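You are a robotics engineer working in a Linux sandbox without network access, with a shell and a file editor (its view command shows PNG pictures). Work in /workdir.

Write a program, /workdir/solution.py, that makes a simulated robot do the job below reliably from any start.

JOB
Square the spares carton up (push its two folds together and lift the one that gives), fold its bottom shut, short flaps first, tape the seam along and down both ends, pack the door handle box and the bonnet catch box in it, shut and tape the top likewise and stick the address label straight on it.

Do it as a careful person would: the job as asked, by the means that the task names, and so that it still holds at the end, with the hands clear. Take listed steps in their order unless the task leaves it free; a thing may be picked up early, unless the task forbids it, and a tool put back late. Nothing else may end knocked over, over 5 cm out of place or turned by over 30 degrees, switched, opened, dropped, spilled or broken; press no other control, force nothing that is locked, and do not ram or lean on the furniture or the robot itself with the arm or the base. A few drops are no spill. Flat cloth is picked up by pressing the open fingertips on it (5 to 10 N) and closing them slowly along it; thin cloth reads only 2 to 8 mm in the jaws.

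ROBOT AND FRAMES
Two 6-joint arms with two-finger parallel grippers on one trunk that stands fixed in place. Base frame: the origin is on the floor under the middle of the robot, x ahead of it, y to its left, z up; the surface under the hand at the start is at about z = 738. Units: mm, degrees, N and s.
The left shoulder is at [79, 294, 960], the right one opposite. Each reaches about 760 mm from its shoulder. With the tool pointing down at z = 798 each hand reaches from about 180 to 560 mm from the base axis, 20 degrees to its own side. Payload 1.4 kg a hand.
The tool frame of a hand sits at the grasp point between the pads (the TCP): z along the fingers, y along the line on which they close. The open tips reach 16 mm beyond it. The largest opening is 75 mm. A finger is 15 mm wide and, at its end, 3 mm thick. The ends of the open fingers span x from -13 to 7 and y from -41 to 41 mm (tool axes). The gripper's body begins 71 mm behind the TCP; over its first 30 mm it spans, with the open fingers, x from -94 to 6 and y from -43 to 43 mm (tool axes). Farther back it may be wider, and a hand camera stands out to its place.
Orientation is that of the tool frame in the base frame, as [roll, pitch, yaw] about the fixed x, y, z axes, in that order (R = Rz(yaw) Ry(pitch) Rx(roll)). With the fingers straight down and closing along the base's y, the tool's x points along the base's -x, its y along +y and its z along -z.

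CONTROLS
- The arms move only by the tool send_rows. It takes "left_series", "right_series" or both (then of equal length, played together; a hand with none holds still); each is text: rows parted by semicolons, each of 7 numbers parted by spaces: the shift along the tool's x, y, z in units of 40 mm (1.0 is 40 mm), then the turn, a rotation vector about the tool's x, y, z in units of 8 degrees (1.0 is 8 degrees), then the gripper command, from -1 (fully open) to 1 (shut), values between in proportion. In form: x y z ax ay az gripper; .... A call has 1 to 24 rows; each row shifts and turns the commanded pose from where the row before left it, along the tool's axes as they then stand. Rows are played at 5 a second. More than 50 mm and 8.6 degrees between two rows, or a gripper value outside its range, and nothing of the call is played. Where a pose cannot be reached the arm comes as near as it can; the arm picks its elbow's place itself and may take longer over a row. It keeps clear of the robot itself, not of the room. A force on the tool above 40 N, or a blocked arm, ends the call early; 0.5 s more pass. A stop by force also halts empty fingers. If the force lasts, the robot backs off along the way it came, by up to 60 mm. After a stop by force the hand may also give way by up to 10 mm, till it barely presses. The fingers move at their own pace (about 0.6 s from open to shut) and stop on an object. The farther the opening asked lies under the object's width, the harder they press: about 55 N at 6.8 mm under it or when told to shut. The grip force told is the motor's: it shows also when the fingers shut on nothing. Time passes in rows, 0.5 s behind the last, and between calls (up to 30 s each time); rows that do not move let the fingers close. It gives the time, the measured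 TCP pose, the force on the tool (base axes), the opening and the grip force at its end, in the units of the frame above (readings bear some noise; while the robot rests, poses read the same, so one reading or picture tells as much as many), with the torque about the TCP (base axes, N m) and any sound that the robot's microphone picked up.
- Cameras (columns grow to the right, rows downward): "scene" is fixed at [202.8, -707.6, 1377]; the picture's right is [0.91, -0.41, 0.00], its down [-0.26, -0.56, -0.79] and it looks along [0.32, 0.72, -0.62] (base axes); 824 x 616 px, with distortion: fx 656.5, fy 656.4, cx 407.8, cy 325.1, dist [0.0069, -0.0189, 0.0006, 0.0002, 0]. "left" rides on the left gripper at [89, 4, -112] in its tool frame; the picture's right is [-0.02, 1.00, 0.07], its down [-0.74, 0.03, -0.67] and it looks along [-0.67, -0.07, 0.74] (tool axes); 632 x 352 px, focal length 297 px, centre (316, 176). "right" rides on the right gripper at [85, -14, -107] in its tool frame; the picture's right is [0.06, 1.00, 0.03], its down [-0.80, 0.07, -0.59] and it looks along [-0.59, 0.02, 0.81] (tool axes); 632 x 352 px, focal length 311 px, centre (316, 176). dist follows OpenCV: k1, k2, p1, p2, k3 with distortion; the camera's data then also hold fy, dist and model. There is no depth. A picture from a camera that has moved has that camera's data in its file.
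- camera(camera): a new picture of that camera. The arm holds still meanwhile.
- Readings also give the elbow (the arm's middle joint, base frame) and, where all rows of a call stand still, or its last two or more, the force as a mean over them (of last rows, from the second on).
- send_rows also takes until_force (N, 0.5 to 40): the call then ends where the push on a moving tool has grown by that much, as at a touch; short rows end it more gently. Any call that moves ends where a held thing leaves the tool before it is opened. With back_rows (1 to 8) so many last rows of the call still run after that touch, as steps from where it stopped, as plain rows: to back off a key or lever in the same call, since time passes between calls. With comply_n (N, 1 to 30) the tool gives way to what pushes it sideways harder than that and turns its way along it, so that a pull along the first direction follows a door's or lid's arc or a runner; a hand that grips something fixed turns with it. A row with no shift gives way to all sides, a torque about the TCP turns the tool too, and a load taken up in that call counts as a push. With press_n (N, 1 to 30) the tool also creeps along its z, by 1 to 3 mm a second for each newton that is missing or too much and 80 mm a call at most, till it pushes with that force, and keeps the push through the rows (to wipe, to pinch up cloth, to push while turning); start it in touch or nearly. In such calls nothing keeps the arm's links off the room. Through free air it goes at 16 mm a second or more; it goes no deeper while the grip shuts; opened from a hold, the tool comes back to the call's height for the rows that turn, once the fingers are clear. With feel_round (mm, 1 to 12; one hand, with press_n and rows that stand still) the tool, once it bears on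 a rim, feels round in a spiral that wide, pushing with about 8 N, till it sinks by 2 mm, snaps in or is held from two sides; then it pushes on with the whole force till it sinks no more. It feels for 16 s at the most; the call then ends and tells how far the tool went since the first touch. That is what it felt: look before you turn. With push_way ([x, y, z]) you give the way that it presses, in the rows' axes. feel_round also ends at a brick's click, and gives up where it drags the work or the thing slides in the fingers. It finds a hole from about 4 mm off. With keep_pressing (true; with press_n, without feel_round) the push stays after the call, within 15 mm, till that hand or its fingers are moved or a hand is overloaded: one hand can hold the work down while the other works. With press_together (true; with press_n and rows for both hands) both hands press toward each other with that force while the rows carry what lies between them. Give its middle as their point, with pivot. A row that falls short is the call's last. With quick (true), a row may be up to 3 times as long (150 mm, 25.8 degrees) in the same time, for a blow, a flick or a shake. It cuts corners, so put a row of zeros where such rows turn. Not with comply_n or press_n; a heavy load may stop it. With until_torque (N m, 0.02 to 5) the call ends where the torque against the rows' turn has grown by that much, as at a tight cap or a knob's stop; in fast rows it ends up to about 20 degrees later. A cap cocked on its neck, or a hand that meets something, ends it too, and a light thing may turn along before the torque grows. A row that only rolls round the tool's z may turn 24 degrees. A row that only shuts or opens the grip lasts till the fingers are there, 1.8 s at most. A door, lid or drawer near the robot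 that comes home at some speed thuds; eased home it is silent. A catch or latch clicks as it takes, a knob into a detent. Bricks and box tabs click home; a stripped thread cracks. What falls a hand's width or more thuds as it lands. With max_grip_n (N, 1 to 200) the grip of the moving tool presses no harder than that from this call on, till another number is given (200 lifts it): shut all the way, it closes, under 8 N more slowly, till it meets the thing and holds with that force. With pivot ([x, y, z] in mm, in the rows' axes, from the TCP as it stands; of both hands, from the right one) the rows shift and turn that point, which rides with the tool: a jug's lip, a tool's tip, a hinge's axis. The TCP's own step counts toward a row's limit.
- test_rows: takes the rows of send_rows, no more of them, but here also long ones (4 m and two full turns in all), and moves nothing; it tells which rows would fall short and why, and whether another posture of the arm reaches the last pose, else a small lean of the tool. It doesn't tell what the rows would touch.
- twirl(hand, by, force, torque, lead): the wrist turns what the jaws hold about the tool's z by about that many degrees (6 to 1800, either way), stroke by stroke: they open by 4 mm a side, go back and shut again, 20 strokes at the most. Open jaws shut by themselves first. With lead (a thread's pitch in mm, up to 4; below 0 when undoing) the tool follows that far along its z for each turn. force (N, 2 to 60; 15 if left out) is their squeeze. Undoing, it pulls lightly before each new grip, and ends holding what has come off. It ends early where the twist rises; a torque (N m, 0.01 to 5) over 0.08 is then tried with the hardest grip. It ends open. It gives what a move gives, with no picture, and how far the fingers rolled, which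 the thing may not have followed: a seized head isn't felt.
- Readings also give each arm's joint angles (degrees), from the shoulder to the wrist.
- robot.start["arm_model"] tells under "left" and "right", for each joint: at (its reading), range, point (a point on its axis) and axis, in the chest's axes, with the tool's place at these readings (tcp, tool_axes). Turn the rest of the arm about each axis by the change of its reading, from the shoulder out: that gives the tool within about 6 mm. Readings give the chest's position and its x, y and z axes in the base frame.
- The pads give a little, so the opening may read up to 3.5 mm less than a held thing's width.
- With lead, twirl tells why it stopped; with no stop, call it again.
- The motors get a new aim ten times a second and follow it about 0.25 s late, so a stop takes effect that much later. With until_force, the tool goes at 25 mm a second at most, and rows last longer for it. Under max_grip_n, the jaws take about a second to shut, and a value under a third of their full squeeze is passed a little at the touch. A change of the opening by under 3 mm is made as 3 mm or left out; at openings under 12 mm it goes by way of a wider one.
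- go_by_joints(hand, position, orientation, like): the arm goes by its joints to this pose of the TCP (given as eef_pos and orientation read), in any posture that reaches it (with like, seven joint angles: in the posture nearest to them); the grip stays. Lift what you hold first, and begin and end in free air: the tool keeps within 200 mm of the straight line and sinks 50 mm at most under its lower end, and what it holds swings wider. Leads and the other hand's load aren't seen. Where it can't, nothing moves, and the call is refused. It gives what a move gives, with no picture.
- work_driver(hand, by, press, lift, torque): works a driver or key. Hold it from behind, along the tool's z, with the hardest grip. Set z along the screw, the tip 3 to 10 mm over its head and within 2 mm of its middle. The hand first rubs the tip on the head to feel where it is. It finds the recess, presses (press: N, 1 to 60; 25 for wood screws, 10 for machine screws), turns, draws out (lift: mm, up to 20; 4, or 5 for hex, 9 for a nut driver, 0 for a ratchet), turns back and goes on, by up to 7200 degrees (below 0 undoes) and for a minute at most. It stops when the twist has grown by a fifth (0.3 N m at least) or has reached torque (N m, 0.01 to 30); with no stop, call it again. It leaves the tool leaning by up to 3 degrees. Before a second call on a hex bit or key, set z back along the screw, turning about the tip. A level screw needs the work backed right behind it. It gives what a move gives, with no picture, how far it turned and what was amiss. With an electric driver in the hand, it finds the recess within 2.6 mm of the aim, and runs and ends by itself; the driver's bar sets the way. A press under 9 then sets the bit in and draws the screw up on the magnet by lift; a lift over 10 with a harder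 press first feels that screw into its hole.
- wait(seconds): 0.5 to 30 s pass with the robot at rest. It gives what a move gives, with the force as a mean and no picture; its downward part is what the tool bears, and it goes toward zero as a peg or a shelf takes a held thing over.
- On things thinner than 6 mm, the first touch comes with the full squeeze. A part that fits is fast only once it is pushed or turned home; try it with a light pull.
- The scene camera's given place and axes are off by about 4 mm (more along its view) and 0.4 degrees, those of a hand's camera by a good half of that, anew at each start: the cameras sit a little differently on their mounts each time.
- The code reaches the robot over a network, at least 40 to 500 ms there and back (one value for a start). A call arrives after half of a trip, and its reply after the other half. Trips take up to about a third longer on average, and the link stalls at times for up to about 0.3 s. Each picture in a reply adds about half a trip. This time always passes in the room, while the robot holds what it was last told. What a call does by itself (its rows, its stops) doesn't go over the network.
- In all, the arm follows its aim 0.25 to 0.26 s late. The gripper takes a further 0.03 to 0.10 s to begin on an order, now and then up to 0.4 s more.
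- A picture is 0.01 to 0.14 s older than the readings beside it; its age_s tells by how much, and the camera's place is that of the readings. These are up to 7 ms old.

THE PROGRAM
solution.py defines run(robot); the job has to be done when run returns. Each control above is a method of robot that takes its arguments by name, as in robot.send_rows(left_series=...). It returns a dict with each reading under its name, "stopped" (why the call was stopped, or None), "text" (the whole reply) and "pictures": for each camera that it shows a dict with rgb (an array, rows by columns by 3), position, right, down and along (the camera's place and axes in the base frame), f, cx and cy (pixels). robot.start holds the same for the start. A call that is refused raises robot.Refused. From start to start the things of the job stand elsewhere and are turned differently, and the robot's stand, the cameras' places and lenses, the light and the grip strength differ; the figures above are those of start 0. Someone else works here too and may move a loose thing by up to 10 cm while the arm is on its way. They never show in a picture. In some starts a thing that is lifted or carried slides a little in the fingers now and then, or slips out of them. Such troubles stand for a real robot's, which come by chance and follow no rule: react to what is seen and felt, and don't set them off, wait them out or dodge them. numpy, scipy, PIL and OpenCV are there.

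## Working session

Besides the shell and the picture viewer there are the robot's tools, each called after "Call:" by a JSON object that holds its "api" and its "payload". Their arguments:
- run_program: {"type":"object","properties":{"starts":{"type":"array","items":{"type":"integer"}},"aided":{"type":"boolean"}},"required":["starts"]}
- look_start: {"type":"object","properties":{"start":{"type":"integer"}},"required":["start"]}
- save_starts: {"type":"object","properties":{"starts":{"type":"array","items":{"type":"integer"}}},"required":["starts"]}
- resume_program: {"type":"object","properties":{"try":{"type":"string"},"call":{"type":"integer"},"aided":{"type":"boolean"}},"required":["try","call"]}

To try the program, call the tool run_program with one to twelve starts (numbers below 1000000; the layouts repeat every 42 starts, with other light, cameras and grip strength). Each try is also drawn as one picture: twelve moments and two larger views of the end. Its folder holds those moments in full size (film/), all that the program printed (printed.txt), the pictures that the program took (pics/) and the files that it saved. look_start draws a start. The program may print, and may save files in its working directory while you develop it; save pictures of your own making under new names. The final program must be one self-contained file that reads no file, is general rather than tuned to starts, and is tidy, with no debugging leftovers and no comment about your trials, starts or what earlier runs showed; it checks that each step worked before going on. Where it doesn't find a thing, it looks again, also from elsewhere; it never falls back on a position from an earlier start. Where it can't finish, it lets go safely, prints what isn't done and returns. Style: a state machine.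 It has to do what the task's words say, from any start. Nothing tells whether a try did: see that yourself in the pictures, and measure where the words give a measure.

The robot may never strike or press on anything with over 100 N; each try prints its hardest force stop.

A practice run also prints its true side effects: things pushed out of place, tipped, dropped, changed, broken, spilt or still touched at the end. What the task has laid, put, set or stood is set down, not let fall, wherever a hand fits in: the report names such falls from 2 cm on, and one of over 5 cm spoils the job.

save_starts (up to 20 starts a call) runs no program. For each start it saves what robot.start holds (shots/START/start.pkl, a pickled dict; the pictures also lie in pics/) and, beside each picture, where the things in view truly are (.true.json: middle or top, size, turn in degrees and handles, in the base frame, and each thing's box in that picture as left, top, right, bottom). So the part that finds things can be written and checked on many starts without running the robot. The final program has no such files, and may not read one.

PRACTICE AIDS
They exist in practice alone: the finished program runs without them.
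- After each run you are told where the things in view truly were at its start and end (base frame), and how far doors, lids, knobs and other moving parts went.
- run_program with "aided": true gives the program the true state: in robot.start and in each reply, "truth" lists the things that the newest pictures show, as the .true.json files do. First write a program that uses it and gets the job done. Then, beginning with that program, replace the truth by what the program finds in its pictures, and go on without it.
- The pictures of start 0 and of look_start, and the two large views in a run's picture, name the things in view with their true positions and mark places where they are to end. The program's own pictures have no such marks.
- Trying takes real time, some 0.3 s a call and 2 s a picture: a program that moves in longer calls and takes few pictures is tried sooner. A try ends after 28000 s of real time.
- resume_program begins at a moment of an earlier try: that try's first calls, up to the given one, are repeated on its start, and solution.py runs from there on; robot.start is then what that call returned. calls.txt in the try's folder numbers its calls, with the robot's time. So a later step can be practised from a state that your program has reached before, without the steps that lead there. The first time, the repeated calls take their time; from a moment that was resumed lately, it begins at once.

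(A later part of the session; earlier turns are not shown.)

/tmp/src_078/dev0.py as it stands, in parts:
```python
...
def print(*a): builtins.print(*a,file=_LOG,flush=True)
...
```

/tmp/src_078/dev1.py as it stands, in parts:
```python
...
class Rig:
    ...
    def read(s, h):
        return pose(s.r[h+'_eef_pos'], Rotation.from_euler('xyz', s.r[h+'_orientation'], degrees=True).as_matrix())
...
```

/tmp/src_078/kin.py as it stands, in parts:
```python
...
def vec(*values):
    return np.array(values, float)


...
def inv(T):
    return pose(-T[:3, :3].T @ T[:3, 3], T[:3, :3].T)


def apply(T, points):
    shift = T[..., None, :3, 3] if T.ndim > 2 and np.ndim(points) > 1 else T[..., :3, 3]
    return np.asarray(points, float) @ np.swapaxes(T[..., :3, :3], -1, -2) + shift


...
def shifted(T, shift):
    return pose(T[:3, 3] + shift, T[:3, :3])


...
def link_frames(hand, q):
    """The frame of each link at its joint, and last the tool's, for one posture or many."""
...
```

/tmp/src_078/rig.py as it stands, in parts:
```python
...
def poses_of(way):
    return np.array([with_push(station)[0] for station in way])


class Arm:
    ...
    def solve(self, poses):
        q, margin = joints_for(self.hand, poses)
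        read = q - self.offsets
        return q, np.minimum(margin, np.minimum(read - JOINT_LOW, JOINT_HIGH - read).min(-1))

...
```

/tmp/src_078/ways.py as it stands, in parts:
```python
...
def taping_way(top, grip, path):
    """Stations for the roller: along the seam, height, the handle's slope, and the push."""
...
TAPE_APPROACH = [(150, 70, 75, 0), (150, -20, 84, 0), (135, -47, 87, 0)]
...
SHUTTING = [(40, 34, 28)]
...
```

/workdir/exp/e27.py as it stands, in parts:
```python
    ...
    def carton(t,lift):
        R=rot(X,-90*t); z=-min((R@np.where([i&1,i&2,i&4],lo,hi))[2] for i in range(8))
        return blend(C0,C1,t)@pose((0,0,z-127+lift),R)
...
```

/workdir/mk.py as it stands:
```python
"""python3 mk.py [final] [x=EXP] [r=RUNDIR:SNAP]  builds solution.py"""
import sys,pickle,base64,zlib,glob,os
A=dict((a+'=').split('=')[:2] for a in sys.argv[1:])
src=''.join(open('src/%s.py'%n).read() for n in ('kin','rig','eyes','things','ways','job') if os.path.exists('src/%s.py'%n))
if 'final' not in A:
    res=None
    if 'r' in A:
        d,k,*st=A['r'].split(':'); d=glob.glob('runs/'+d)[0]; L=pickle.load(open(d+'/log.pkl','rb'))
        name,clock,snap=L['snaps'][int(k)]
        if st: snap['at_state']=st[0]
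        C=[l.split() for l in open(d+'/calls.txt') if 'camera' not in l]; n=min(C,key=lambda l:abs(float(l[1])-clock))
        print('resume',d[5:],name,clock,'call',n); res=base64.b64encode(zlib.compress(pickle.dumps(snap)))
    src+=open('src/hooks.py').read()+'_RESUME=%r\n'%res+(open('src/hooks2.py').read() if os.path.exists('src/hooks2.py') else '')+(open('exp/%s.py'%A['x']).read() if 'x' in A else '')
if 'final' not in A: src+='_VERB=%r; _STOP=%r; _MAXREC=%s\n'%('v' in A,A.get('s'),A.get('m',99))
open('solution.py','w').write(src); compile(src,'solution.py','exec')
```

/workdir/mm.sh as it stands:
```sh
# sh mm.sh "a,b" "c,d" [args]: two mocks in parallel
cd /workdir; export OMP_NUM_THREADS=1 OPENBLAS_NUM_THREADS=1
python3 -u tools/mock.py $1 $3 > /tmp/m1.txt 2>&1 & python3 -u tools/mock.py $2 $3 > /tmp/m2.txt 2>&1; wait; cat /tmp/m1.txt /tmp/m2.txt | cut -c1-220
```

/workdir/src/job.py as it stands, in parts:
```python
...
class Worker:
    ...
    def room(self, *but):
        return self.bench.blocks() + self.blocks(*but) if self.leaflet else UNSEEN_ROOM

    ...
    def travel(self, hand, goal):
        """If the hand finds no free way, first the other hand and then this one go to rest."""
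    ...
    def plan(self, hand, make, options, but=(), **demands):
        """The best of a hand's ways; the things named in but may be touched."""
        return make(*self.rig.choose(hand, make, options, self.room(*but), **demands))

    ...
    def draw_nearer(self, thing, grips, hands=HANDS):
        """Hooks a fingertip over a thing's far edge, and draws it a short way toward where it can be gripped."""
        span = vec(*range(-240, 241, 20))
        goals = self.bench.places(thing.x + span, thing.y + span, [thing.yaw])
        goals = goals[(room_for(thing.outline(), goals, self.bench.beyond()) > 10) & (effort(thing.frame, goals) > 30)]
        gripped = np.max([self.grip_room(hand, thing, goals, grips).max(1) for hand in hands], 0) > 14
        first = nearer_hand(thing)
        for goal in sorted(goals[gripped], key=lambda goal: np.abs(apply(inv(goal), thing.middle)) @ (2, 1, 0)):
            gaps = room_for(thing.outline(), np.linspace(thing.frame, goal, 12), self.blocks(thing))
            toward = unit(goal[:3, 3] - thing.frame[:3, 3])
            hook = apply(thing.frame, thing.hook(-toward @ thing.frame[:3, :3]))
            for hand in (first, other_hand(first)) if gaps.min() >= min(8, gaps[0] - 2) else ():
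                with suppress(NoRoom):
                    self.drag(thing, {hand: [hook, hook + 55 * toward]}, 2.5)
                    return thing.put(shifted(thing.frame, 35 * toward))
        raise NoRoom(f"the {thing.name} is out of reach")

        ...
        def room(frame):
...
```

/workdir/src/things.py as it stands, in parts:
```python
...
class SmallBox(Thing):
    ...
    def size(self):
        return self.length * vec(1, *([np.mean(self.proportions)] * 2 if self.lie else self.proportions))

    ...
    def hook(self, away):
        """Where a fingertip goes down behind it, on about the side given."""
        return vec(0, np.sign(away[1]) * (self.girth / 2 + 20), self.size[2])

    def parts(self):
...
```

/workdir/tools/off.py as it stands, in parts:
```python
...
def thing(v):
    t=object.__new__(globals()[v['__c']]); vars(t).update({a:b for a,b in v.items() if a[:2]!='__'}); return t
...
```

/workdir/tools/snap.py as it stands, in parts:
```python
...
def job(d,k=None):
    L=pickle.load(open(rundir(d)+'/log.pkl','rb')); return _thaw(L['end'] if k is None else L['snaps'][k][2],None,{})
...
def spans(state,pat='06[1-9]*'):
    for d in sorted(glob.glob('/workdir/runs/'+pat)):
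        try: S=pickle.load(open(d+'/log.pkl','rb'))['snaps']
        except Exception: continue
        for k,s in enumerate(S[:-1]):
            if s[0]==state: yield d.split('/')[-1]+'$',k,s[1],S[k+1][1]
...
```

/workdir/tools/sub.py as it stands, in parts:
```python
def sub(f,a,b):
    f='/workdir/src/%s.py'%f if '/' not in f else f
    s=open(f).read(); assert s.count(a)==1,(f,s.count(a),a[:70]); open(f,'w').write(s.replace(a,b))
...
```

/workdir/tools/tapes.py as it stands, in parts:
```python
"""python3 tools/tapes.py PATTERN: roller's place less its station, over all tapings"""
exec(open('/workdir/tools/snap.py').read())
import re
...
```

```bash
cd /workdir && for s in 12 16; do grep -A60 note_gun runs/079_start$s/out.txt | cut -c1-120 | head -48; done
```

```text
2 note_gun t185 cpu22
  see tape g #48 (195 -524 -10) err [6 0 1] 1.0  0.79
  see door h #49 (690 40 -107) err [ 1 -3  0] -0.6  0.38
    choose left (60, 45)
    l [ 2. -9. 40.] box [ -1. -51.  20.] -103.0 0 F [2. 0. 3.]
    l [  2. -11.  40.] box [ -2. -53.  20.] -103.0 0 F [ 1. -0.  3.]
    l [  2. -12.  40.] box [ -1. -54.  20.] -103.0 0 F [-2.  1.  4.]
    l [  2. -11.  68.] box [ -1. -54.  20.] -103.0 0 F [ 1.  2. -1.]
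  see door h #50 (641 54 -103) err [ 2 -2  0] -0.6  0.38
    choose left (50, 0)
    l [11. -8. 38.] box [  8. -51.  20.] -103.0 0 F [ 3. -0.  3.]
    l [11. -9. 39.] box [  7. -52.  20.] -103.0 0 F [ 4. -0.  1.]
    l [ 11. -10.  38.] box [  7. -53.  20.] -103.0 0 F [2. 1. 4.]
    l [ 12. -11.  69.] box [  7. -53.  20.] -103.0 0 F [ 2. -2. -2.]
  see door h #51 (588 58 -102) err [ 1 -1  0] -0.3  0.38
    choose left (40, 0)
    l [11. -9. 37.] box [ 10. -51.  20.] -102.0 0 F [ 2. -0.  4.]
    l [11. -9. 36.] box [ 10. -51.  20.] -102.0 0 F [ 1. -0.  2.]
    l [11. -9. 36.] box [ 10. -51.  20.] -102.0 0 F [ 2. -0.  3.]
    l [ 11. -12.  68.] box [ 10. -52.  20.] -102.0 0 F [ 0.  1. -1.]
  see door h #52 (537 59 -102) err [2 0 0] -0.7  0.36
    choose left (20, 0)
    l [-10.   2.  35.] box [-1. 30. 20.] -106.0 0 F [-2.  2.  0.]
    l [-11.  10.  34.] box [-0. 37. 20.] -108.0 0 F [-4.  2.  4.]
    l [-11.  11.  34.] box [-0. 37. 20.] -108.0 0 F [-2.  1.  2.]
    l [-11.   8.  66.] box [-1. 38. 20.] -108.0 0 F [-0.  0. -0.]
peak MB 366
2 note_gun t237 cpu24
  see tape g #48 (433 -410 -9) err [4 0 1] 1.1  0.75
  see bonnet #49 (611 -92 -92) err [-3 -1  0] -0.7  0.32
    choose right (20, 0)
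    r [ 65. -53.  22.] box [-1.  3. 19.] -92.0 0 F [ 2.  1. -0.]
    r [ 61. -43.  26.] box [-1.  3. 19.] -92.0 0 F [-1.  0.  0.]
    r [ 56. -44.  27.] box [-1.  3. 19.] -92.0 0 F [ 3.  1. -1.]
    r [ 56. -45.  68.] box [-1.  3. 19.] -92.0 0 F [ 2.  1. -0.]
  see bonnet #50 (611 -91 -92) err [-3  0  0] -0.6  0.31
    choose right (20, 0)
    r [ 66. -52.  22.] box [-1.  3. 19.] -92.0 0 F [-1.  0. -1.]
    r [ 61. -43.  27.] box [-1.  3. 19.] -92.0 0 F [-3. -0. -1.]
    r [ 57. -44.  27.] box [-1.  3. 19.] -92.0 0 F [-0.  0.  0.]
    r [ 56. -44.  68.] box [-1.  3. 19.] -92.0 0 F [-0.  1. -0.]
  see bonnet #51 (611 -92 -91) err [-3 -1  0] 0.1  0.32
    choose right (20, 0)
    r [ 65. -55.  22.] box [-1.  3. 19.] -92.0 0 F [ 1. -0.  1.]
    r [ 62. -44.  27.] box [-1.  3. 19.] -92.0 0 F [-2. -1.  1.]
    r [ 57. -45.  27.] box [-1.  3. 19.] -92.0 0 F [-1.  0. -1.]
    r [ 56. -45.  68.] box [-1.  3. 19.] -92.0 0 F [-2. -1.  0.]
  see bonnet #52 (610 -91 -91) err [-4 -1  0] -0.3  0.31
    choose right (20, 0)
    r [ 66. -54.  22.] box [-1.  4. 19.] -92.0 0 F [-2. -1.  0.]
    r [ 62. -43.  26.] box [-1.  4. 19.] -92.0 0 F [-3. -0.  1.]
    r [ 56. -43.  25.] box [-1.  4. 19.] -92.0 0 F [-1.  0. -0.]
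    r [ 56. -45.  67.] box [-1.  4. 19.] -92.0 0 F [ 0. -0. -0.]
peak MB 369
```

```bash
cd /workdir && cat > /tmp/e.py <<'E'
exec(open('/workdir/tools/sub.py').read())
sub('things','''        return vec(0, np.sign(away[1]) * (self.girth / 2 + 20), self.size[2])
''','''        face = np.sign(away) * np.eye(3)[np.abs(away).argmax()]
        return face * (self.size / 2 + 20) + Z * self.size[2]
''')
sub('job','shifted(thing.frame, 35 * toward)','shifted(thing.frame, 45 * toward)')
E
python3 /tmp/e.py; grep -n "^TAPE_APPROACH" -B32 -A14 src/ways.py; cat > /tmp/a.py <<'E'
exec(open('/workdir/tools/snap.py').read())
n=0
for d,k,t0,t1 in spans('tape','078*'):
    J=job(d,k); a=J.arms['right']
    if not a.thing: continue
    a.joints=a.solve(shifted(a.aim,40*Z))[0]
    shut=J.plan("left", partial(shutting_way, J.carton.top), SHUTTING, [J.carton], opening=70); J.arms['left'].joints=J.arms['left'].solve(poses_of(shut)[0])[0]
    P=[]; J.rig.swing=lambda h,ps:P.extend(ps)
    J.rig.travel('right',taping_way(J.carton.top,a.grip,TAPE_APPROACH)[0],J.room())
    Q=np.vstack([np.linspace(x,y,4)[:-1] for x,y in itertools.pairwise([a.joints,*P])]+[P[-1]])
    B=np.array([apply(T@inv(a.grip),J.gun.balance) for T in link_frames('right',Q)[-1]])-Z*J.carton.z
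    print(d,len(J.packed),len(P),' '.join('%d,%d,%d'%tuple(b) for b in B)); n+=1
    if n>9: break
E
python3 /tmp/a.py
```

```text
210-    """A hand on the gun's handle, in the gun's frame; with side -1 its camera faces the nose."""
211-    return pose((along, -17, 26), rot(X, roll) @ rot(Y, -pitch) @ TOOL_DOWN @ rot(Z, 90 - 90 * side))
212-
213-
214-TAPING_GRIP = gun_grip(-1, 24)
215-GUN_GRIPS = np.array([gun_grip(side, pitch, roll) for roll in (0, 10, -10, 18, -18, 26, -26)
216-                      for pitch in (24, 12, 3, 36, 48, -12, -24) for side in EITHER if pitch > 0 or side < 0])
217-TAKING_UP = np.array([[pose(65 * Z) @ TAPING_GRIP, TAPING_GRIP]])
218-ON_BACK = pose((0, 48, -4))                 # where the handle is when the gun lies plate up
219-
220-
221-def hoisting_way(side, pitch, lean):
222-    """In the gun's frame: the hand comes down on the end of the handle and raises it till the
223-    gun hangs from it. Backwards, it lays a hanging gun down."""
224-    return np.array([pose(R=rot(X, lean * z / 250)) @ pose((x, 0, z)) @ gun_grip(side, pitch, along=-122)
225-                     for x, z in ((0, 65), (0, 0), (9, 69), (48, 149), (113, 207), (172, 250))])
226-
227-
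228-HOISTING = (EITHER, (24, 5, 42), (0, 15, -15, 28, -28))
229-
230-
231-def taping_way(top, grip, path):
232-    """Stations for the roller: along the seam, height, the handle's slope, and the push."""
233-    way = []
234-    for along, up, slope, push in path:
235-        turn = axes(-Y, X * cos(slope) - Z * sin(slope))
236-        inward = -Z - 0.1 * X if up > 10 else -np.sign(along) * X
237-        way.append((top @ pose(vec(along, 0, up) - turn @ Gun.point, turn) @ grip,
238-                    push * top[:3, :3] @ inward))
239-    return way
240-
241-
242:TAPE_APPROACH = [(150, 70, 75, 0), (150, -20, 84, 0), (135, -47, 87, 0)]
243-TAPE_START = [(121, -46, 87, 2), (121, -46, 87, 5), (121, -32, 87, 5)]
244-TAPE_UP = [(121, -18, 87, 4.5), (121, -6, 86, 2.5), (119, 7, 84, 1)]
245-TAPE_ON = [(along, 12.5, 85, push) for along, push in ((88, 3.5), (76, 6), (62, 9), (46, 9), (28, 9))]
246-TAPE_ALONG = [(28 - 19 * i, 12.5, 85 - 7.5 * i, 9 - i / 3) for i in range(7)]
247-TAPE_DOWN = [(-95, 12.5, 39, 4), (-104, 12.5, 39, 1.5), (-117, 10.5, 39, 0.2), (-124, -11, 39, 0.5),
248-             (-121, -16, 39, 2.5), *[(-121, up, 39, 5) for up in (-27, -39, -50)]]
249-TAPE_CUT = [(-121, -51, 52, 5), (-123, -52, 61, 5), (-126, -53, 70, 5)]
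250-TAPE_LEAVE = [(-150, -57, 60, 0), (-156, -20, 52, 0)]
251-
252-
253-def shutting_way(top, lean):
254-    """The open fingers press both long flaps down near the left end."""
255-    return [touch(top, rot(Y, -lean) @ TOOL_DOWN, (along, 0, up), -Z * down) for along, up, down in (
256-        (-65, 100, 0), (-65, 45, 0), (-65, 35, 8), (-65, 15, 14), (-65, 0, 16), (-70, 10, 0),
078_start1$ 0 2 470,-676,134 521,-566,199 538,-464,247 541,-382,288 533,-325,305 532,-274,334 532,-217,378
078_start1$ 2 2 461,-674,134 506,-541,189 511,-438,219 516,-368,249 523,-321,261 529,-272,280 530,-218,306
078_start10$ 0 2 128,-520,133 145,-524,166 161,-522,195 174,-519,221 277,-502,225 424,-428,272 534,-217,378
078_start10$ 2 2 127,-519,133 146,-518,160 162,-514,183 175,-510,202 271,-491,187 416,-423,215 534,-216,306
078_start11$ 0 2 507,-514,130 521,-432,204 514,-380,260 517,-358,326 518,-321,336 525,-283,353 531,-238,378
078_start12$ 0 1 203,-525,133 307,-469,184 420,-396,243 536,-214,378
078_start12$ 2 1 198,-522,133 294,-458,157 403,-394,190 530,-218,306
078_start13$ 0 2 505,-553,129 508,-488,155 500,-444,172 495,-423,188 509,-359,238 526,-293,299 534,-214,378
078_start16$ 0 2 386,-554,132 438,-463,202 459,-385,259 477,-324,330 493,-295,338 512,-259,354 531,-215,378
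078_start37$ 0 2 460,-553,131 480,-465,188 488,-400,232 506,-352,286 518,-310,310 528,-265,340 532,-214,378
```

```bash
cd /workdir && sh mm.sh 0 12 2>&1 | tail -8 | cut -c1-400; python3 mk.py m=10 && rm -rf /tmp/src_080 && cp -r src /tmp/src_080
```

```text
0 ok None t1267 calls 611 pics 92 cpu 35 lay_outs 1
12 ok None t1359 calls 670 pics 103 cpu 50 lay_outs 2
```

Call:
{"api": "run_program", "payload": {"starts": [127,137,138,139,142,147,150,152,158,160,164,166], "aided": true}}

```text
start 127: the program ran to its end; ended at 2067 s after 1087 calls; force stops 0; side effects: none; picture: runs/080_start127/film.png
truly, at the start (base frame, mm): spares carton middle [415.0, -253.0, 740.0], turned -87.0 degrees; door handle box middle [530.0, -107.0, 757.0], turned -27.0 degrees; spares carton inside top [370.0, -255.0, 817.0], turned -87.0 degrees; bonnet catch box middle [306.0, -69.0, 758.0], turned 122.0 degrees; address label middle [583.0, 36.0, 813.0], turned -76.0 degrees; spares carton left bottom flap middle [328.0, -227.0, 746.0], turned to 0.0 degrees (shut 90.0, open 0.0); spares carton front bottom flap middle [326.0, -258.0, 740.0], turned to 0.0 degrees (shut 90.0, open 0.0); spares carton left wall middle [413.0, -222.0, 746.0], turned to 2.0 degrees (shut 90.0, open 0.0); spares carton back bottom flap middle [335.0, -407.0, 749.0], turned to 0.0 degrees (shut 90.0, open 0.0); spares carton right bottom flap middle [340.0, -437.0, 742.0], turned to -0.0 degrees (shut 90.0, open 0.0); spares carton back wall middle [423.0, -402.0, 749.0], turned to 178.0 degrees (shut 90.0, open 0.0); spares carton left top flap middle [498.0, -218.0, 746.0], turned to 0.0 degrees (shut 90.0, open 0.0); spares carton right wall middle [425.0, -432.0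, 742.0], turned to 2.0 degrees (shut 90.0, open 0.0); spares carton front top flap middle [503.0, -247.0, 740.0], turned to 0.0 degrees (shut 90.0, open 0.0); spares carton back top flap middle [512.0, -397.0, 749.0], turned to 0.0 degrees (shut 90.0, open 0.0); spares carton right top flap middle [510.0, -427.0, 742.0], turned to -0.0 degrees (shut 90.0, open 0.0)
truly, at the end (base frame, mm): spares carton middle [471.0, -133.0, 790.0], turned -41.0 degrees; address label middle [444.0, -169.0, 843.0], turned -132.0 degrees; spares carton back top flap middle [400.0, -224.0, 841.0], turned to 90.2 degrees (shut 90.0, open 0.0); spares carton left top flap middle [372.0, -147.0, 837.0], turned to 89.9 degrees (shut 90.0, open 0.0); spares carton back wall middle [375.0, -253.0, 791.0], turned to 92.5 degrees (shut 90.0, open 0.0); spares carton right top flap middle [473.0, -239.0, 837.0], turned to 89.9 degrees (shut 90.0, open 0.0); spares carton front top flap middle [446.0, -162.0, 841.0], turned to 90.2 degrees (shut 90.0, open 0.0); spares carton left wall middle [342.0, -123.0, 791.0], turned to 87.5 degrees (shut 90.0, open 0.0); spares carton right wall middle [503.0, -263.0, 791.0], turned to 87.5 degrees (shut 90.0, open 0.0)
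truly, parts that move: spares carton left bottom flap turns from 90 (shut) to 0 (open) degrees: 0 at the start, -15.5 to 150.2 on the way, 89.7 at the end; spares carton front bottom flap turns from 90 (shut) to 0 (open) degrees: 0 at the start, -15.5 to 90.4 on the way, 90 at the end; spares carton left wall turns from 90 (shut) to 0 (open) degrees: 2 at the start, 2 to 135 on the way, 87.5 at the end; spares carton back bottom flap turns from 90 (shut) to 0 (open) degrees: 0 at the start, -19.5 to 90.3 on the way, 90 at the end; spares carton right bottom flap turns from 90 (shut) to 0 (open) degrees: -0 at the start, -0 to 144.9 on the way, 89.7 at the end; spares carton back wall turns from 90 (shut) to 0 (open) degrees: 178 at the start, 45 to 178 on the way, 92.5 at the end; spares carton left top flap turns from 90 (shut) to 0 (open) degrees: 0 at the start, -16 to 134.7 on the way, 89.9 at the end; spares carton right wall turns from 90 (shut) to 0 (open) degrees: 2 at the start, 2 to 135 on the way, 87.5 at the end

start 137: the program ran to its end; ended at 2036 s after 905 calls; force stops 0; side effects: none; picture: runs/080_start137/film.png
truly, at the start (base frame, mm): spares carton middle [512.0, -81.0, 738.0], turned -85.0 degrees; door handle box middle [367.0, 89.0, 754.0], turned 142.0 degrees; spares carton inside top [467.0, -85.0, 814.0], turned -85.0 degrees; bonnet catch box middle [349.0, 217.0, 755.0], turned 108.0 degrees; address label middle [494.0, 187.0, 811.0], turned -101.0 degrees; label feeder middle [519.0, 182.0, 773.0], turned -101.0 degrees; spares carton left bottom flap middle [424.0, -58.0, 744.0], turned to 0.0 degrees (shut 90.0, open 0.0); spares carton front bottom flap middle [423.0, -89.0, 738.0], turned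 to 0.0 degrees (shut 90.0, open 0.0); spares carton back bottom flap middle [436.0, -238.0, 747.0], turned to 0.0 degrees (shut 90.0, open 0.0); spares carton left wall middle [509.0, -51.0, 744.0], turned to 2.0 degrees (shut 90.0, open 0.0); spares carton right bottom flap middle [442.0, -268.0, 740.0], turned to -0.0 degrees (shut 90.0, open 0.0); spares carton back wall middle [524.0, -230.0, 747.0], turned to 178.0 degrees (shut 90.0, open 0.0); spares carton right wall middle [527.0, -261.0, 740.0], turned to 2.0 degrees (shut 90.0, open 0.0); spares carton left top flap middle [594.0, -44.0, 744.0], turned to 0.0 degrees (shut 90.0, open 0.0); spares carton front top flap middle [600.0, -73.0, 738.0], turned to 0.0 degrees (shut 90.0, open 0.0); spares carton back top flap middle [613.0, -223.0, 747.0], turned to 0.0 degrees (shut 90.0, open 0.0)
truly, at the end (base frame, mm): spares carton middle [469.0, -51.0, 788.0], turned -46.0 degrees; address label middle [438.0, -86.0, 841.0], turned -135.0 degrees; spares carton back top flap middle [391.0, -136.0, 839.0], turned to 90.2 degrees (shut 90.0, open 0.0); spares carton back wall middle [363.0, -163.0, 788.0], turned to 92.5 degrees (shut 90.0, open 0.0); spares carton right top flap middle [463.0, -157.0, 835.0], turned to 89.9 degrees (shut 90.0, open 0.0); spares carton left top flap middle [369.0, -57.0, 835.0], turned to 89.9 degrees (shut 90.0, open 0.0); spares carton left wall middle [341.0, -31.0, 788.0], turned to 87.5 degrees (shut 90.0, open 0.0); spares carton front top flap middle [441.0, -78.0, 839.0], turned to 90.2 degrees (shut 90.0, open 0.0); spares carton right wall middle [491.0, -183.0, 788.0], turned to 87.5 degrees (shut 90.0, open 0.0); spares carton back bottom flap middle [391.0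, -136.0, 738.0], turned to 90.0 degrees (shut 90.0, open 0.0)
truly, parts that move: spares carton left bottom flap turns from 90 (shut) to 0 (open) degrees: 0 at the start, -15.4 to 149.1 on the way, 89.7 at the end; spares carton front bottom flap turns from 90 (shut) to 0 (open) degrees: 0 at the start, -13.6 to 90.3 on the way, 90 at the end; spares carton back bottom flap turns from 90 (shut) to 0 (open) degrees: 0 at the start, -17.2 to 90.3 on the way, 90 at the end; spares carton left wall turns from 90 (shut) to 0 (open) degrees: 2 at the start, 2 to 135 on the way, 87.5 at the end; spares carton right bottom flap turns from 90 (shut) to 0 (open) degrees: -0 at the start, -0.1 to 144.9 on the way, 89.7 at the end; spares carton back wall turns from 90 (shut) to 0 (open) degrees: 178 at the start, 45 to 178 on the way, 92.5 at the end; spares carton right wall turns from 90 (shut) to 0 (open) degrees: 2 at the start, 2 to 135 on the way, 87.5 at the end; spares carton left top flap turns from 90 (shut) to 0 (open) degrees: 0 at the start, -15 to 148.5 on the way, 89.9 at the end

start 138: the program ran to its end; ended at 2072 s after 1094 calls; force stops 0; side effects: none; picture: runs/080_start138/film.png
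truly, at the start (base frame, mm): spares carton middle [335.0, -171.0, 744.0], turned -123.0 degrees; door handle box middle [697.0, 36.0, 762.0], turned -107.0 degrees; spares carton inside top [298.0, -147.0, 821.0], turned -123.0 degrees; bonnet catch box middle [459.0, 1.0, 763.0], turned 107.0 degrees; address label middle [679.0, -119.0, 818.0], turned -146.0 degrees; spares carton left wall middle [352.0, -146.0, 751.0], turned to 2.0 degrees (shut 90.0, open 0.0); spares carton back wall middle [253.0, -296.0, 753.0], turned to 178.0 degrees (shut 90.0, open 0.0); spares carton front top flap middle [410.0, -220.0, 744.0], turned to 0.0 degrees (shut 90.0, open 0.0); spares carton left top flap middle [423.0, -193.0, 751.0], turned to 0.0 degrees (shut 90.0, open 0.0); spares carton back top flap middle [327.0, -345.0, 753.0], turned to 0.0 degrees (shut 90.0, open 0.0); spares carton left bottom flap middle [281.0, -99.0, 751.0], turned to 0.0 degrees (shut 90.0, open 0.0); spares carton front bottom flap middle [261.0, -122.0, 744.0], turned to 0.0 degrees (shut 90.0, open 0.0); spares carton back bottom flap middle [179.0, -247.0, 753.0], turned to 0.0 degrees (shut 90.0, open 0.0); blue tape gun middle [188.0, -523.0, 771.0], turned -12.0 degrees; label feeder middle [693.0, -141.0, 780.0], turned -146.0 degrees
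truly, at the end (base frame, mm): spares carton middle [474.0, -46.0, 795.0], turned -45.0 degrees; address label middle [443.0, -77.0, 848.0], turned -135.0 degrees; spares carton back top flap middle [396.0, -132.0, 845.0], turned to 90.2 degrees (shut 90.0, open 0.0); spares carton back wall middle [369.0, -159.0, 795.0], turned to 92.1 degrees (shut 90.0, open 0.0); blue tape gun middle [184.0, -524.0, 771.0], turned -11.0 degrees; spares carton right top flap middle [470.0, -151.0, 842.0], turned to 89.9 degrees (shut 90.0, open 0.0); spares carton left top flap middle [374.0, -53.0, 842.0], turned to 89.9 degrees (shut 90.0, open 0.0); spares carton left wall middle [346.0, -27.0, 795.0], turned to 87.9 degrees (shut 90.0, open 0.0); spares carton front top flap middle [447.0, -73.0, 846.0], turned to 89.9 degrees (shut 90.0, open 0.0); spares carton right wall middle [498.0, -178.0, 795.0], turned to 87.9 degrees (shut 90.0, open 0.0)
truly, parts that move: spares carton left wall turns from 90 (shut) to 0 (open) degrees: 2 at the start, 2 to 135 on the way, 87.9 at the end; spares carton back wall turns from 90 (shut) to 0 (open) degrees: 178 at the start, 45 to 178 on the way, 92.1 at the end; spares carton front top flap turns from 90 (shut) to 0 (open) degrees: 0 at the start, -1.3 to 90.3 on the way, 89.9 at the end; spares carton left top flap turns from 90 (shut) to 0 (open) degrees: 0 at the start, -15.6 to 134 on the way, 89.9 at the end; spares carton back top flap turns from 90 (shut) to 0 (open) degrees: 0 at the start, -10.1 to 90.3 on the way, 90.2 at the end; spares carton left bottom flap turns from 90 (shut) to 0 (open) degrees: 0 at the start, -15.2 to 149.1 on the way, 89.7 at the end; spares carton front bottom flap turns from 90 (shut) to 0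 (open) degrees: 0 at the start, -14.6 to 90.3 on the way, 90 at the end; spares carton back bottom flap turns from 90 (shut) to 0 (open) degrees: 0 at the start, -16.5 to 90.3 on the way, 90 at the end

start 139: the program ran to its end; ended at 1964 s after 941 calls; force stops 0; side effects: none; picture: runs/080_start139/film.png
truly, at the start (base frame, mm): spares carton middle [394.0, -155.0, 740.0], turned -100.0 degrees; door handle box middle [347.0, 103.0, 755.0], turned -130.0 degrees; spares carton inside top [350.0, -148.0, 817.0], turned -100.0 degrees; bonnet catch box middle [358.0, 258.0, 756.0], turned 29.0 degrees; address label middle [545.0, 205.0, 814.0], turned -101.0 degrees; spares carton left bottom flap middle [316.0, -111.0, 747.0], turned to 0.0 degrees (shut 90.0, open 0.0); spares carton front bottom flap middle [307.0, -140.0, 740.0], turned to 0.0 degrees (shut 90.0, open 0.0); spares carton left wall middle [399.0, -126.0, 747.0], turned to 2.0 degrees (shut 90.0, open 0.0); spares carton back bottom flap middle [281.0, -288.0, 749.0], turned to 0.0 degrees (shut 90.0, open 0.0); spares carton right bottom flap middle [280.0, -318.0, 743.0], turned to -0.0 degrees (shut 90.0, open 0.0); spares carton back wall middle [368.0, -303.0, 749.0], turned to 178.0 degrees (shut 90.0, open 0.0); spares carton left top flap middle [483.0, -140.0, 747.0], turned to 0.0 degrees (shut 90.0, open 0.0); spares carton front top flap middle [482.0, -171.0, 740.0], turned to 0.0 degrees (shut 90.0, open 0.0); spares carton right wall middle [363.0, -333.0, 743.0], turned to 2.0 degrees (shut 90.0, open 0.0); spares carton back top flap middle [456.0, -318.0, 749.0], turned to 0.0 degrees (shut 90.0, open 0.0); label feeder middle [571.0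, 199.0, 776.0], turned -101.0 degrees
truly, at the end (base frame, mm): spares carton middle [476.0, -49.0, 791.0], turned -46.0 degrees; address label middle [442.0, -82.0, 844.0], turned -136.0 degrees; spares carton back top flap middle [396.0, -133.0, 841.0], turned to 90.2 degrees (shut 90.0, open 0.0); spares carton back wall middle [369.0, -159.0, 791.0], turned to 91.9 degrees (shut 90.0, open 0.0); spares carton right top flap middle [469.0, -154.0, 838.0], turned to 89.9 degrees (shut 90.0, open 0.0); spares carton left top flap middle [375.0, -54.0, 838.0], turned to 89.9 degrees (shut 90.0, open 0.0); spares carton left wall middle [348.0, -28.0, 791.0], turned to 88.1 degrees (shut 90.0, open 0.0); spares carton front top flap middle [448.0, -76.0, 842.0], turned to 90.0 degrees (shut 90.0, open 0.0); spares carton back bottom flap middle [396.0, -133.0, 740.0], turned to 90.0 degrees (shut 90.0, open 0.0); spares carton right wall middle [496.0, -181.0, 791.0], turned to 88.1 degrees (shut 90.0, open 0.0)
truly, parts that move: spares carton left bottom flap turns from 90 (shut) to 0 (open) degrees: 0 at the start, -15.5 to 148.5 on the way, 89.7 at the end; spares carton front bottom flap turns from 90 (shut) to 0 (open) degrees: 0 at the start, -14.1 to 90.3 on the way, 90 at the end; spares carton left wall turns from 90 (shut) to 0 (open) degrees: 2 at the start, 2 to 135 on the way, 88.1 at the end; spares carton back bottom flap turns from 90 (shut) to 0 (open) degrees: 0 at the start, -16.7 to 90.3 on the way, 90 at the end; spares carton right bottom flap turns from 90 (shut) to 0 (open) degrees: -0 at the start, -0.3 to 143.7 on the way, 89.7 at the end; spares carton back wall turns from 90 (shut) to 0 (open) degrees: 178 at the start, 45 to 178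 on the way, 91.9 at the end; spares carton left top flap turns from 90 (shut) to 0 (open) degrees: 0 at the start, -15 to 149.1 on the way, 89.9 at the end; spares carton front top flap turns from 90 (shut) to 0 (open) degrees: 0 at the start, -19.6 to 90.3 on the way, 90 at the end

start 142: the program ran to its end; ended at 2195 s after 1050 calls; force stops 0; side effects: none; picture: runs/080_start142/film.png
truly, at the start (base frame, mm): door handle box middle [454.0, 204.0, 756.0], turned 168.0 degrees; spares carton inside top [413.0, -5.0, 816.0], turned -117.0 degrees; bonnet catch box middle [611.0, -99.0, 757.0], turned -92.0 degrees; address label middle [631.0, 85.0, 813.0], turned -97.0 degrees; spares carton back bottom flap middle [306.0, -119.0, 749.0], turned to 0.0 degrees (shut 90.0, open 0.0); spares carton right bottom flap middle [296.0, -148.0, 742.0], turned to -0.0 degrees (shut 90.0, open 0.0); spares carton back wall middle [386.0, -159.0, 749.0], turned to 178.0 degrees (shut 90.0, open 0.0); spares carton right wall middle [372.0, -186.0, 742.0], turned to 2.0 degrees (shut 90.0, open 0.0); spares carton front bottom flap middle [374.0, 15.0, 739.0], turned to 0.0 degrees (shut 90.0, open 0.0); spares carton back top flap middle [465.0, -199.0, 749.0], turned to 0.0 degrees (shut 90.0, open 0.0); spares carton right top flap middle [448.0, -224.0, 742.0], turned to -0.0 degrees (shut 90.0, open 0.0); spares carton left bottom flap middle [391.0, 40.0, 746.0], turned to 0.0 degrees (shut 90.0, open 0.0); spares carton left wall middle [466.0, 2.0, 746.0], turned to 2.0 degrees (shut 90.0, open 0.0); spares carton front top flap middle [532.0, -65.0, 739.0], turned to 0.0 degrees (shut 90.0, open 0.0); spares carton left top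 flap middle [542.0, -36.0, 746.0], turned to 0.0 degrees (shut 90.0, open 0.0); blue tape gun middle [421.0, -415.0, 767.0], turned -11.0 degrees
truly, at the end (base frame, mm): spares carton middle [466.0, -48.0, 790.0], turned -46.0 degrees; address label middle [436.0, -80.0, 843.0], turned -137.0 degrees; spares carton back top flap middle [388.0, -133.0, 841.0], turned to 90.2 degrees (shut 90.0, open 0.0); spares carton back wall middle [361.0, -160.0, 790.0], turned to 92.4 degrees (shut 90.0, open 0.0); spares carton right top flap middle [460.0, -154.0, 837.0], turned to 90.0 degrees (shut 90.0, open 0.0); spares carton left top flap middle [366.0, -54.0, 837.0], turned to 90.0 degrees (shut 90.0, open 0.0); spares carton left wall middle [339.0, -28.0, 790.0], turned to 87.6 degrees (shut 90.0, open 0.0); blue tape gun middle [421.0, -414.0, 767.0], turned -10.0 degrees; spares carton front top flap middle [439.0, -75.0, 841.0], turned to 90.3 degrees (shut 90.0, open 0.0); spares carton back bottom flap middle [388.0, -133.0, 739.0], turned to 90.0 degrees (shut 90.0, open 0.0); spares carton right wall middle [488.0, -181.0, 790.0], turned to 87.6 degrees (shut 90.0, open 0.0)
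truly, parts that move: spares carton back bottom flap turns from 90 (shut) to 0 (open) degrees: 0 at the start, -15.2 to 90.3 on the way, 90 at the end; spares carton right bottom flap turns from 90 (shut) to 0 (open) degrees: -0 at the start, -0.3 to 143.9 on the way, 89.7 at the end; spares carton back wall turns from 90 (shut) to 0 (open) degrees: 178 at the start, 45 to 178 on the way, 92.4 at the end; spares carton right wall turns from 90 (shut) to 0 (open) degrees: 2 at the start, 2 to 135 on the way, 87.6 at the end; spares carton front bottom flap turns from 90 (shut) to 0 (open) degrees: 0 at the start, -15.3 to 90.3 on the way, 90 at the end; spares carton back top flap turns from 90 (shut) to 0 (open) degrees: 0 at the start, -10.1 to 90.3 on the way, 90.2 at the end; spares carton right top flap turns from 90 (shut) to 0 (open) degrees: -0 at the start, -1.5 to 135.5 on the way, 90 at the end; spares carton left bottom flap turns from 90 (shut) to 0 (open) degrees: 0 at the start, -15.1 to 148.9 on the way, 89.7 at the end

start 147: the program ran to its end; ended at 1941 s after 1016 calls; force stops 0; side effects: none; picture: runs/080_start147/film.png
truly, at the start (base frame, mm): door handle box middle [485.0, -17.0, 751.0], turned -180.0 degrees; spares carton inside top [410.0, -193.0, 810.0], turned -114.0 degrees; bonnet catch box middle [384.0, 107.0, 752.0], turned -93.0 degrees; address label middle [511.0, 122.0, 807.0], turned -108.0 degrees; spares carton back bottom flap middle [309.0, -311.0, 742.0], turned to 0.0 degrees (shut 90.0, open 0.0); spares carton front bottom flap middle [370.0, -174.0, 733.0], turned to 0.0 degrees (shut 90.0, open 0.0); spares carton left bottom flap middle [386.0, -149.0, 740.0], turned to 0.0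 degrees (shut 90.0, open 0.0); spares carton right bottom flap middle [300.0, -340.0, 736.0], turned to -0.0 degrees (shut 90.0, open 0.0); spares carton back wall middle [390.0, -348.0, 742.0], turned to 178.0 degrees (shut 90.0, open 0.0); spares carton left wall middle [464.0, -183.0, 740.0], turned to 2.0 degrees (shut 90.0, open 0.0); spares carton right wall middle [377.0, -375.0, 736.0], turned to 2.0 degrees (shut 90.0, open 0.0); spares carton back top flap middle [471.0, -384.0, 742.0], turned to 0.0 degrees (shut 90.0, open 0.0); spares carton front top flap middle [532.0, -247.0, 733.0], turned to 0.0 degrees (shut 90.0, open 0.0); spares carton left top flap middle [541.0, -218.0, 740.0], turned to 0.0 degrees (shut 90.0, open 0.0); spares carton right top flap middle [455.0, -410.0, 736.0], turned to -0.0 degrees (shut 90.0, open 0.0); label feeder middle [536.0, 114.0, 769.0], turned -108.0 degrees
truly, at the end (base frame, mm): spares carton middle [500.0, -45.0, 784.0], turned -42.0 degrees; address label middle [473.0, -77.0, 837.0], turned -133.0 degrees; spares carton back top flap middle [427.0, -135.0, 835.0], turned to 90.2 degrees (shut 90.0, open 0.0); spares carton back wall middle [401.0, -163.0, 784.0], turned to 92.5 degrees (shut 90.0, open 0.0); spares carton left top flap middle [401.0, -57.0, 831.0], turned to 90.0 degrees (shut 90.0, open 0.0); spares carton right top flap middle [501.0, -151.0, 831.0], turned to 90.0 degrees (shut 90.0, open 0.0); spares carton front top flap middle [474.0, -73.0, 834.0], turned to 90.3 degrees (shut 90.0, open 0.0); spares carton left wall middle [371.0, -32.0, 784.0], turned to 87.5 degrees (shut 90.0, open 0.0)
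truly, parts that move: spares carton back bottom flap turns from 90 (shut) to 0 (open) degrees: 0 at the start, -15.7 to 90.3 on the way, 90 at the end; spares carton front bottom flap turns from 90 (shut) to 0 (open) degrees: 0 at the start, -14.3 to 90.3 on the way, 90 at the end; spares carton left bottom flap turns from 90 (shut) to 0 (open) degrees: 0 at the start, -15.7 to 149.2 on the way, 89.7 at the end; spares carton right bottom flap turns from 90 (shut) to 0 (open) degrees: -0 at the start, -0.5 to 143.5 on the way, 89.7 at the end; spares carton back wall turns from 90 (shut) to 0 (open) degrees: 178 at the start, 45 to 178 on the way, 92.5 at the end; spares carton left wall turns from 90 (shut) to 0 (open) degrees: 2 at the start, 2 to 135 on the way, 87.5 at the end; spares carton right wall turns from 90 (shut) to 0 (open) degrees: 2 at the start, 2 to 135 on the way, 87.5 at the end; spares carton back top flap turns from 90 (shut) to 0 (open) degrees: 0 at the start, -8.2 to 90.3 on the way, 90.2 at the end

start 150: the program ran to its end; ended at 1336 s after 708 calls; force stops 0; side effects: none; picture: runs/080_start150/film.png
truly, at the start (base frame, mm): spares carton middle [440.0, -104.0, 739.0], turned -151.0 degrees; door handle box middle [381.0, 267.0, 754.0], turned 107.0 degrees; spares carton inside top [418.0, -65.0, 815.0], turned -151.0 degrees; bonnet catch box middle [560.0, 260.0, 755.0], turned -30.0 degrees; address label middle [518.0, 147.0, 812.0], turned -94.0 degrees; spares carton back bottom flap middle [265.0, -98.0, 748.0], turned to 0.0 degrees (shut 90.0, open 0.0); spares carton front bottom flap middle [397.0, -26.0, 739.0], turned to 0.0 degrees (shut 90.0, open 0.0); spares carton back wall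 middle [308.0, -176.0, 748.0], turned to 178.0 degrees (shut 90.0, open 0.0); spares carton left bottom flap middle [425.0, -15.0, 745.0], turned to 0.0 degrees (shut 90.0, open 0.0); spares carton right wall middle [282.0, -191.0, 741.0], turned to 2.0 degrees (shut 90.0, open 0.0); spares carton left wall middle [466.0, -90.0, 745.0], turned to 2.0 degrees (shut 90.0, open 0.0); spares carton back top flap middle [351.0, -254.0, 748.0], turned to 0.0 degrees (shut 90.0, open 0.0); spares carton right top flap middle [323.0, -265.0, 741.0], turned to -0.0 degrees (shut 90.0, open 0.0); label feeder middle [544.0, 145.0, 774.0], turned -94.0 degrees; spares carton front top flap middle [482.0, -182.0, 739.0], turned to 0.0 degrees (shut 90.0, open 0.0); spares carton left top flap middle [507.0, -164.0, 745.0], turned to 0.0 degrees (shut 90.0, open 0.0)
truly, at the end (base frame, mm): spares carton middle [364.0, -163.0, 863.0], turned -42.0 degrees; door handle box middle [381.0, 267.0, 754.0], turned 107.0 degrees; spares carton inside top [416.0, -106.0, 908.0], turned -42.0 degrees; bonnet catch box middle [560.0, 260.0, 755.0], turned -30.0 degrees; address label middle [518.0, 147.0, 812.0], turned -94.0 degrees; spares carton front bottom flap middle [385.0, -141.0, 937.0], turned to 53.3 degrees (shut 90.0, open 0.0); spares carton left bottom flap middle [367.0, -64.0, 911.0], turned to 89.5 degrees (shut 90.0, open 0.0); spares carton right bottom flap middle [470.0, -154.0, 911.0], turned to 88.8 degrees (shut 90.0, open 0.0); spares carton back bottom flap middle [452.0, -77.0, 937.0], turned to 53.3 degrees (shut 90.0, open 0.0); spares carton left wall middle [340.0, -37.0, 863.0], turned to 87.4 degrees (shut 90.0, open 0.0); spares carton front top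 flap middle [365.0, -163.0, 775.0], turned to 1.2 degrees (shut 90.0, open 0.0); spares carton right wall middle [498.0, -181.0, 863.0], turned to 87.4 degrees (shut 90.0, open 0.0); spares carton left top flap middle [340.0, -37.0, 779.0], turned to 0.0 degrees (shut 90.0, open 0.0); spares carton back wall middle [473.0, -54.0, 863.0], turned to 92.6 degrees (shut 90.0, open 0.0); spares carton right top flap middle [497.0, -181.0, 779.0], turned to 0.3 degrees (shut 90.0, open 0.0)
truly, parts that move: spares carton back bottom flap turns from 90 (shut) to 0 (open) degrees: 0 at the start, -20.2 to 90.3 on the way, 53.3 at the end; spares carton front bottom flap turns from 90 (shut) to 0 (open) degrees: 0 at the start, -15.5 to 90.3 on the way, 53.3 at the end; spares carton back wall turns from 90 (shut) to 0 (open) degrees: 178 at the start, 45 to 178 on the way, 92.6 at the end; spares carton left bottom flap turns from 90 (shut) to 0 (open) degrees: 0 at the start, -15.7 to 149 on the way, 89.5 at the end; spares carton right wall turns from 90 (shut) to 0 (open) degrees: 2 at the start, 2 to 135 on the way, 87.4 at the end; spares carton left wall turns from 90 (shut) to 0 (open) degrees: 2 at the start, 2 to 135 on the way, 87.4 at the end; spares carton back top flap turns from 90 (shut) to 0 (open) degrees: 0 at the start, 0 to 1.6 on the way, 0.5 at the end; spares carton right top flap turns from 90 (shut) to 0 (open) degrees: -0 at the start, -0 to 0.3 on the way, 0.3 at the end

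start 152: the program ran to its end; ended at 1607 s after 831 calls; force stops 0; side effects: none; picture: runs/080_start152/film.png
truly, at the start (base frame, mm): spares carton middle [400.0, -149.0, 733.0], turned -84.0 degrees; door handle box middle [311.0, 22.0, 749.0], turned 136.0 degrees; spares carton inside top [356.0, -153.0, 809.0], turned -84.0 degrees; bonnet catch box middle [276.0, 156.0, 750.0], turned -13.0 degrees; address label middle [514.0, 130.0, 806.0], turned -84.0 degrees; spares carton back bottom flap middle [328.0, -307.0, 742.0], turned to 0.0 degrees (shut 90.0, open 0.0); spares carton right bottom flap middle [335.0, -337.0, 735.0], turned to -0.0 degrees (shut 90.0, open 0.0); spares carton back wall middle [416.0, -298.0, 742.0], turned to 178.0 degrees (shut 90.0, open 0.0); spares carton right wall middle [419.0, -328.0, 735.0], turned to 2.0 degrees (shut 90.0, open 0.0); spares carton front bottom flap middle [312.0, -158.0, 733.0], turned to 0.0 degrees (shut 90.0, open 0.0); spares carton left bottom flap middle [313.0, -128.0, 739.0], turned to 0.0 degrees (shut 90.0, open 0.0); spares carton back top flap middle [504.0, -288.0, 742.0], turned to 0.0 degrees (shut 90.0, open 0.0); label feeder middle [540.0, 133.0, 768.0], turned -84.0 degrees; spares carton left wall middle [397.0, -119.0, 739.0], turned to 2.0 degrees (shut 90.0, open 0.0); spares carton front top flap middle [489.0, -139.0, 733.0], turned to 0.0 degrees (shut 90.0, open 0.0); spares carton left top flap middle [481.0, -110.0, 739.0], turned to 0.0 degrees (shut 90.0, open 0.0)
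truly, at the end (base frame, mm): spares carton middle [399.0, -86.0, 857.0], turned -56.0 degrees; door handle box middle [309.0, 66.0, 749.0], turned -180.0 degrees; spares carton inside top [463.0, -44.0, 902.0], turned -56.0 degrees; bonnet catch box middle [276.0, 156.0, 750.0], turned -13.0 degrees; address label middle [514.0, 130.0, 806.0], turned -84.0 degrees; spares carton left wall middle [405.0, 42.0, 857.0], turned to 87.4 degrees (shut 90.0, open 0.0); spares carton left bottom flap middle [425.0, 10.0, 904.0], turned to 89.8 degrees (shut 90.0, open 0.0); spares carton front bottom flap middle [431.0, -65.0, 908.0], turned to 90.1 degrees (shut 90.0, open 0.0); spares carton right bottom flap middle [504.0, -102.0, 904.0], turned to 89.8 degrees (shut 90.0, open 0.0); spares carton left top flap middle [405.0, 42.0, 772.0], turned to 0.0 degrees (shut 90.0, open 0.0); spares carton right wall middle [524.0, -135.0, 857.0], turned to 87.4 degrees (shut 90.0, open 0.0); spares carton front top flap middle [399.0, -86.0, 768.0], turned to 0.8 degrees (shut 90.0, open 0.0); spares carton back bottom flap middle [498.0, -27.0, 908.0], turned to 90.0 degrees (shut 90.0, open 0.0)
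truly, parts that move: spares carton back bottom flap turns from 90 (shut) to 0 (open) degrees: 0 at the start, -16.2 to 90.3 on the way, 90 at the end; spares carton right bottom flap turns from 90 (shut) to 0 (open) degrees: -0 at the start, -0 to 144.2 on the way, 89.8 at the end; spares carton back wall turns from 90 (shut) to 0 (open) degrees: 178 at the start, 45 to 178 on the way, 92.6 at the end; spares carton right wall turns from 90 (shut) to 0 (open) degrees: 2 at the start, 2 to 135 on the way, 87.4 at the end; spares carton front bottom flap turns from 90 (shut) to 0 (open) degrees: 0 at the start, -16 to 90.3 on the way, 90.1 at the end; spares carton left bottom flap turns from 90 (shut) to 0 (open) degrees: 0 at the start, -15.6 to 149.3 on the way, 89.8 at the end; spares carton back top flap turns from 90 (shut) to 0 (open) degrees: 0 at the start, -0.6 to 2.2 on the way, 0.6 at the end; spares carton left wall turns from 90 (shut) to 0 (open) degrees: 2 at the start, 2 to 135 on the way, 87.4 at the end

start 158: the program ran to its end; ended at 2127 s after 934 calls; force stops 0; side effects: none; picture: runs/080_start158/film.png
truly, at the start (base frame, mm): spares carton middle [393.0, -232.0, 738.0], turned -87.0 degrees; door handle box middle [332.0, 131.0, 755.0], turned 173.0 degrees; spares carton inside top [348.0, -234.0, 815.0], turned -87.0 degrees; bonnet catch box middle [245.0, -16.0, 756.0], turned -163.0 degrees; address label middle [511.0, 152.0, 812.0], turned -60.0 degrees; spares carton back wall middle [400.0, -382.0, 748.0], turned to 178.0 degrees (shut 90.0, open 0.0); spares carton back bottom flap middle [311.0, -386.0, 748.0], turned to 0.0 degrees (shut 90.0, open 0.0); spares carton right wall middle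 [402.0, -412.0, 741.0], turned to 2.0 degrees (shut 90.0, open 0.0); spares carton right bottom flap middle [317.0, -416.0, 741.0], turned to -0.0 degrees (shut 90.0, open 0.0); spares carton front bottom flap middle [304.0, -237.0, 738.0], turned to 0.0 degrees (shut 90.0, open 0.0); spares carton left wall middle [391.0, -202.0, 745.0], turned to 2.0 degrees (shut 90.0, open 0.0); spares carton left bottom flap middle [306.0, -206.0, 745.0], turned to 0.0 degrees (shut 90.0, open 0.0); spares carton back top flap middle [489.0, -377.0, 748.0], turned to 0.0 degrees (shut 90.0, open 0.0); spares carton right top flap middle [486.0, -408.0, 741.0], turned to -0.0 degrees (shut 90.0, open 0.0); spares carton front top flap middle [481.0, -228.0, 738.0], turned to 0.0 degrees (shut 90.0, open 0.0); spares carton left top flap middle [476.0, -198.0, 745.0], turned to 0.0 degrees (shut 90.0, open 0.0)
truly, at the end (base frame, mm): spares carton middle [452.0, -84.0, 789.0], turned -45.0 degrees; address label middle [424.0, -119.0, 842.0], turned -139.0 degrees; spares carton back top flap middle [375.0, -171.0, 840.0], turned to 90.2 degrees (shut 90.0, open 0.0); spares carton back wall middle [348.0, -198.0, 789.0], turned to 92.5 degrees (shut 90.0, open 0.0); spares carton left top flap middle [352.0, -92.0, 836.0], turned to 90.0 degrees (shut 90.0, open 0.0); spares carton right top flap middle [448.0, -191.0, 836.0], turned to 89.9 degrees (shut 90.0, open 0.0); spares carton front top flap middle [425.0, -112.0, 840.0], turned to 90.1 degrees (shut 90.0, open 0.0); spares carton left wall middle [324.0, -66.0, 789.0], turned to 87.5 degrees (shut 90.0, open 0.0); spares carton back bottom flap middle [375.0, -171.0, 738.0], turned to 90.0 degrees (shut 90.0,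 open 0.0); spares carton right wall middle [476.0, -216.0, 789.0], turned to 87.5 degrees (shut 90.0, open 0.0)
truly, parts that move: spares carton back wall turns from 90 (shut) to 0 (open) degrees: 178 at the start, 45 to 178 on the way, 92.5 at the end; spares carton back bottom flap turns from 90 (shut) to 0 (open) degrees: 0 at the start, -18.8 to 90.3 on the way, 90 at the end; spares carton right wall turns from 90 (shut) to 0 (open) degrees: 2 at the start, 2 to 135 on the way, 87.5 at the end; spares carton right bottom flap turns from 90 (shut) to 0 (open) degrees: -0 at the start, -0 to 144.8 on the way, 89.7 at the end; spares carton front bottom flap turns from 90 (shut) to 0 (open) degrees: 0 at the start, -14.9 to 90.3 on the way, 90 at the end; spares carton left wall turns from 90 (shut) to 0 (open) degrees: 2 at the start, 2 to 135 on the way, 87.5 at the end; spares carton left bottom flap turns from 90 (shut) to 0 (open) degrees: 0 at the start, -15.3 to 149.5 on the way, 89.7 at the end; spares carton back top flap turns from 90 (shut) to 0 (open) degrees: 0 at the start, -9.8 to 90.4 on the way, 90.2 at the end

start 160: the program ran to its end; ended at 2138 s after 1035 calls; force stops 0; side effects: none; picture: runs/080_start160/film.png
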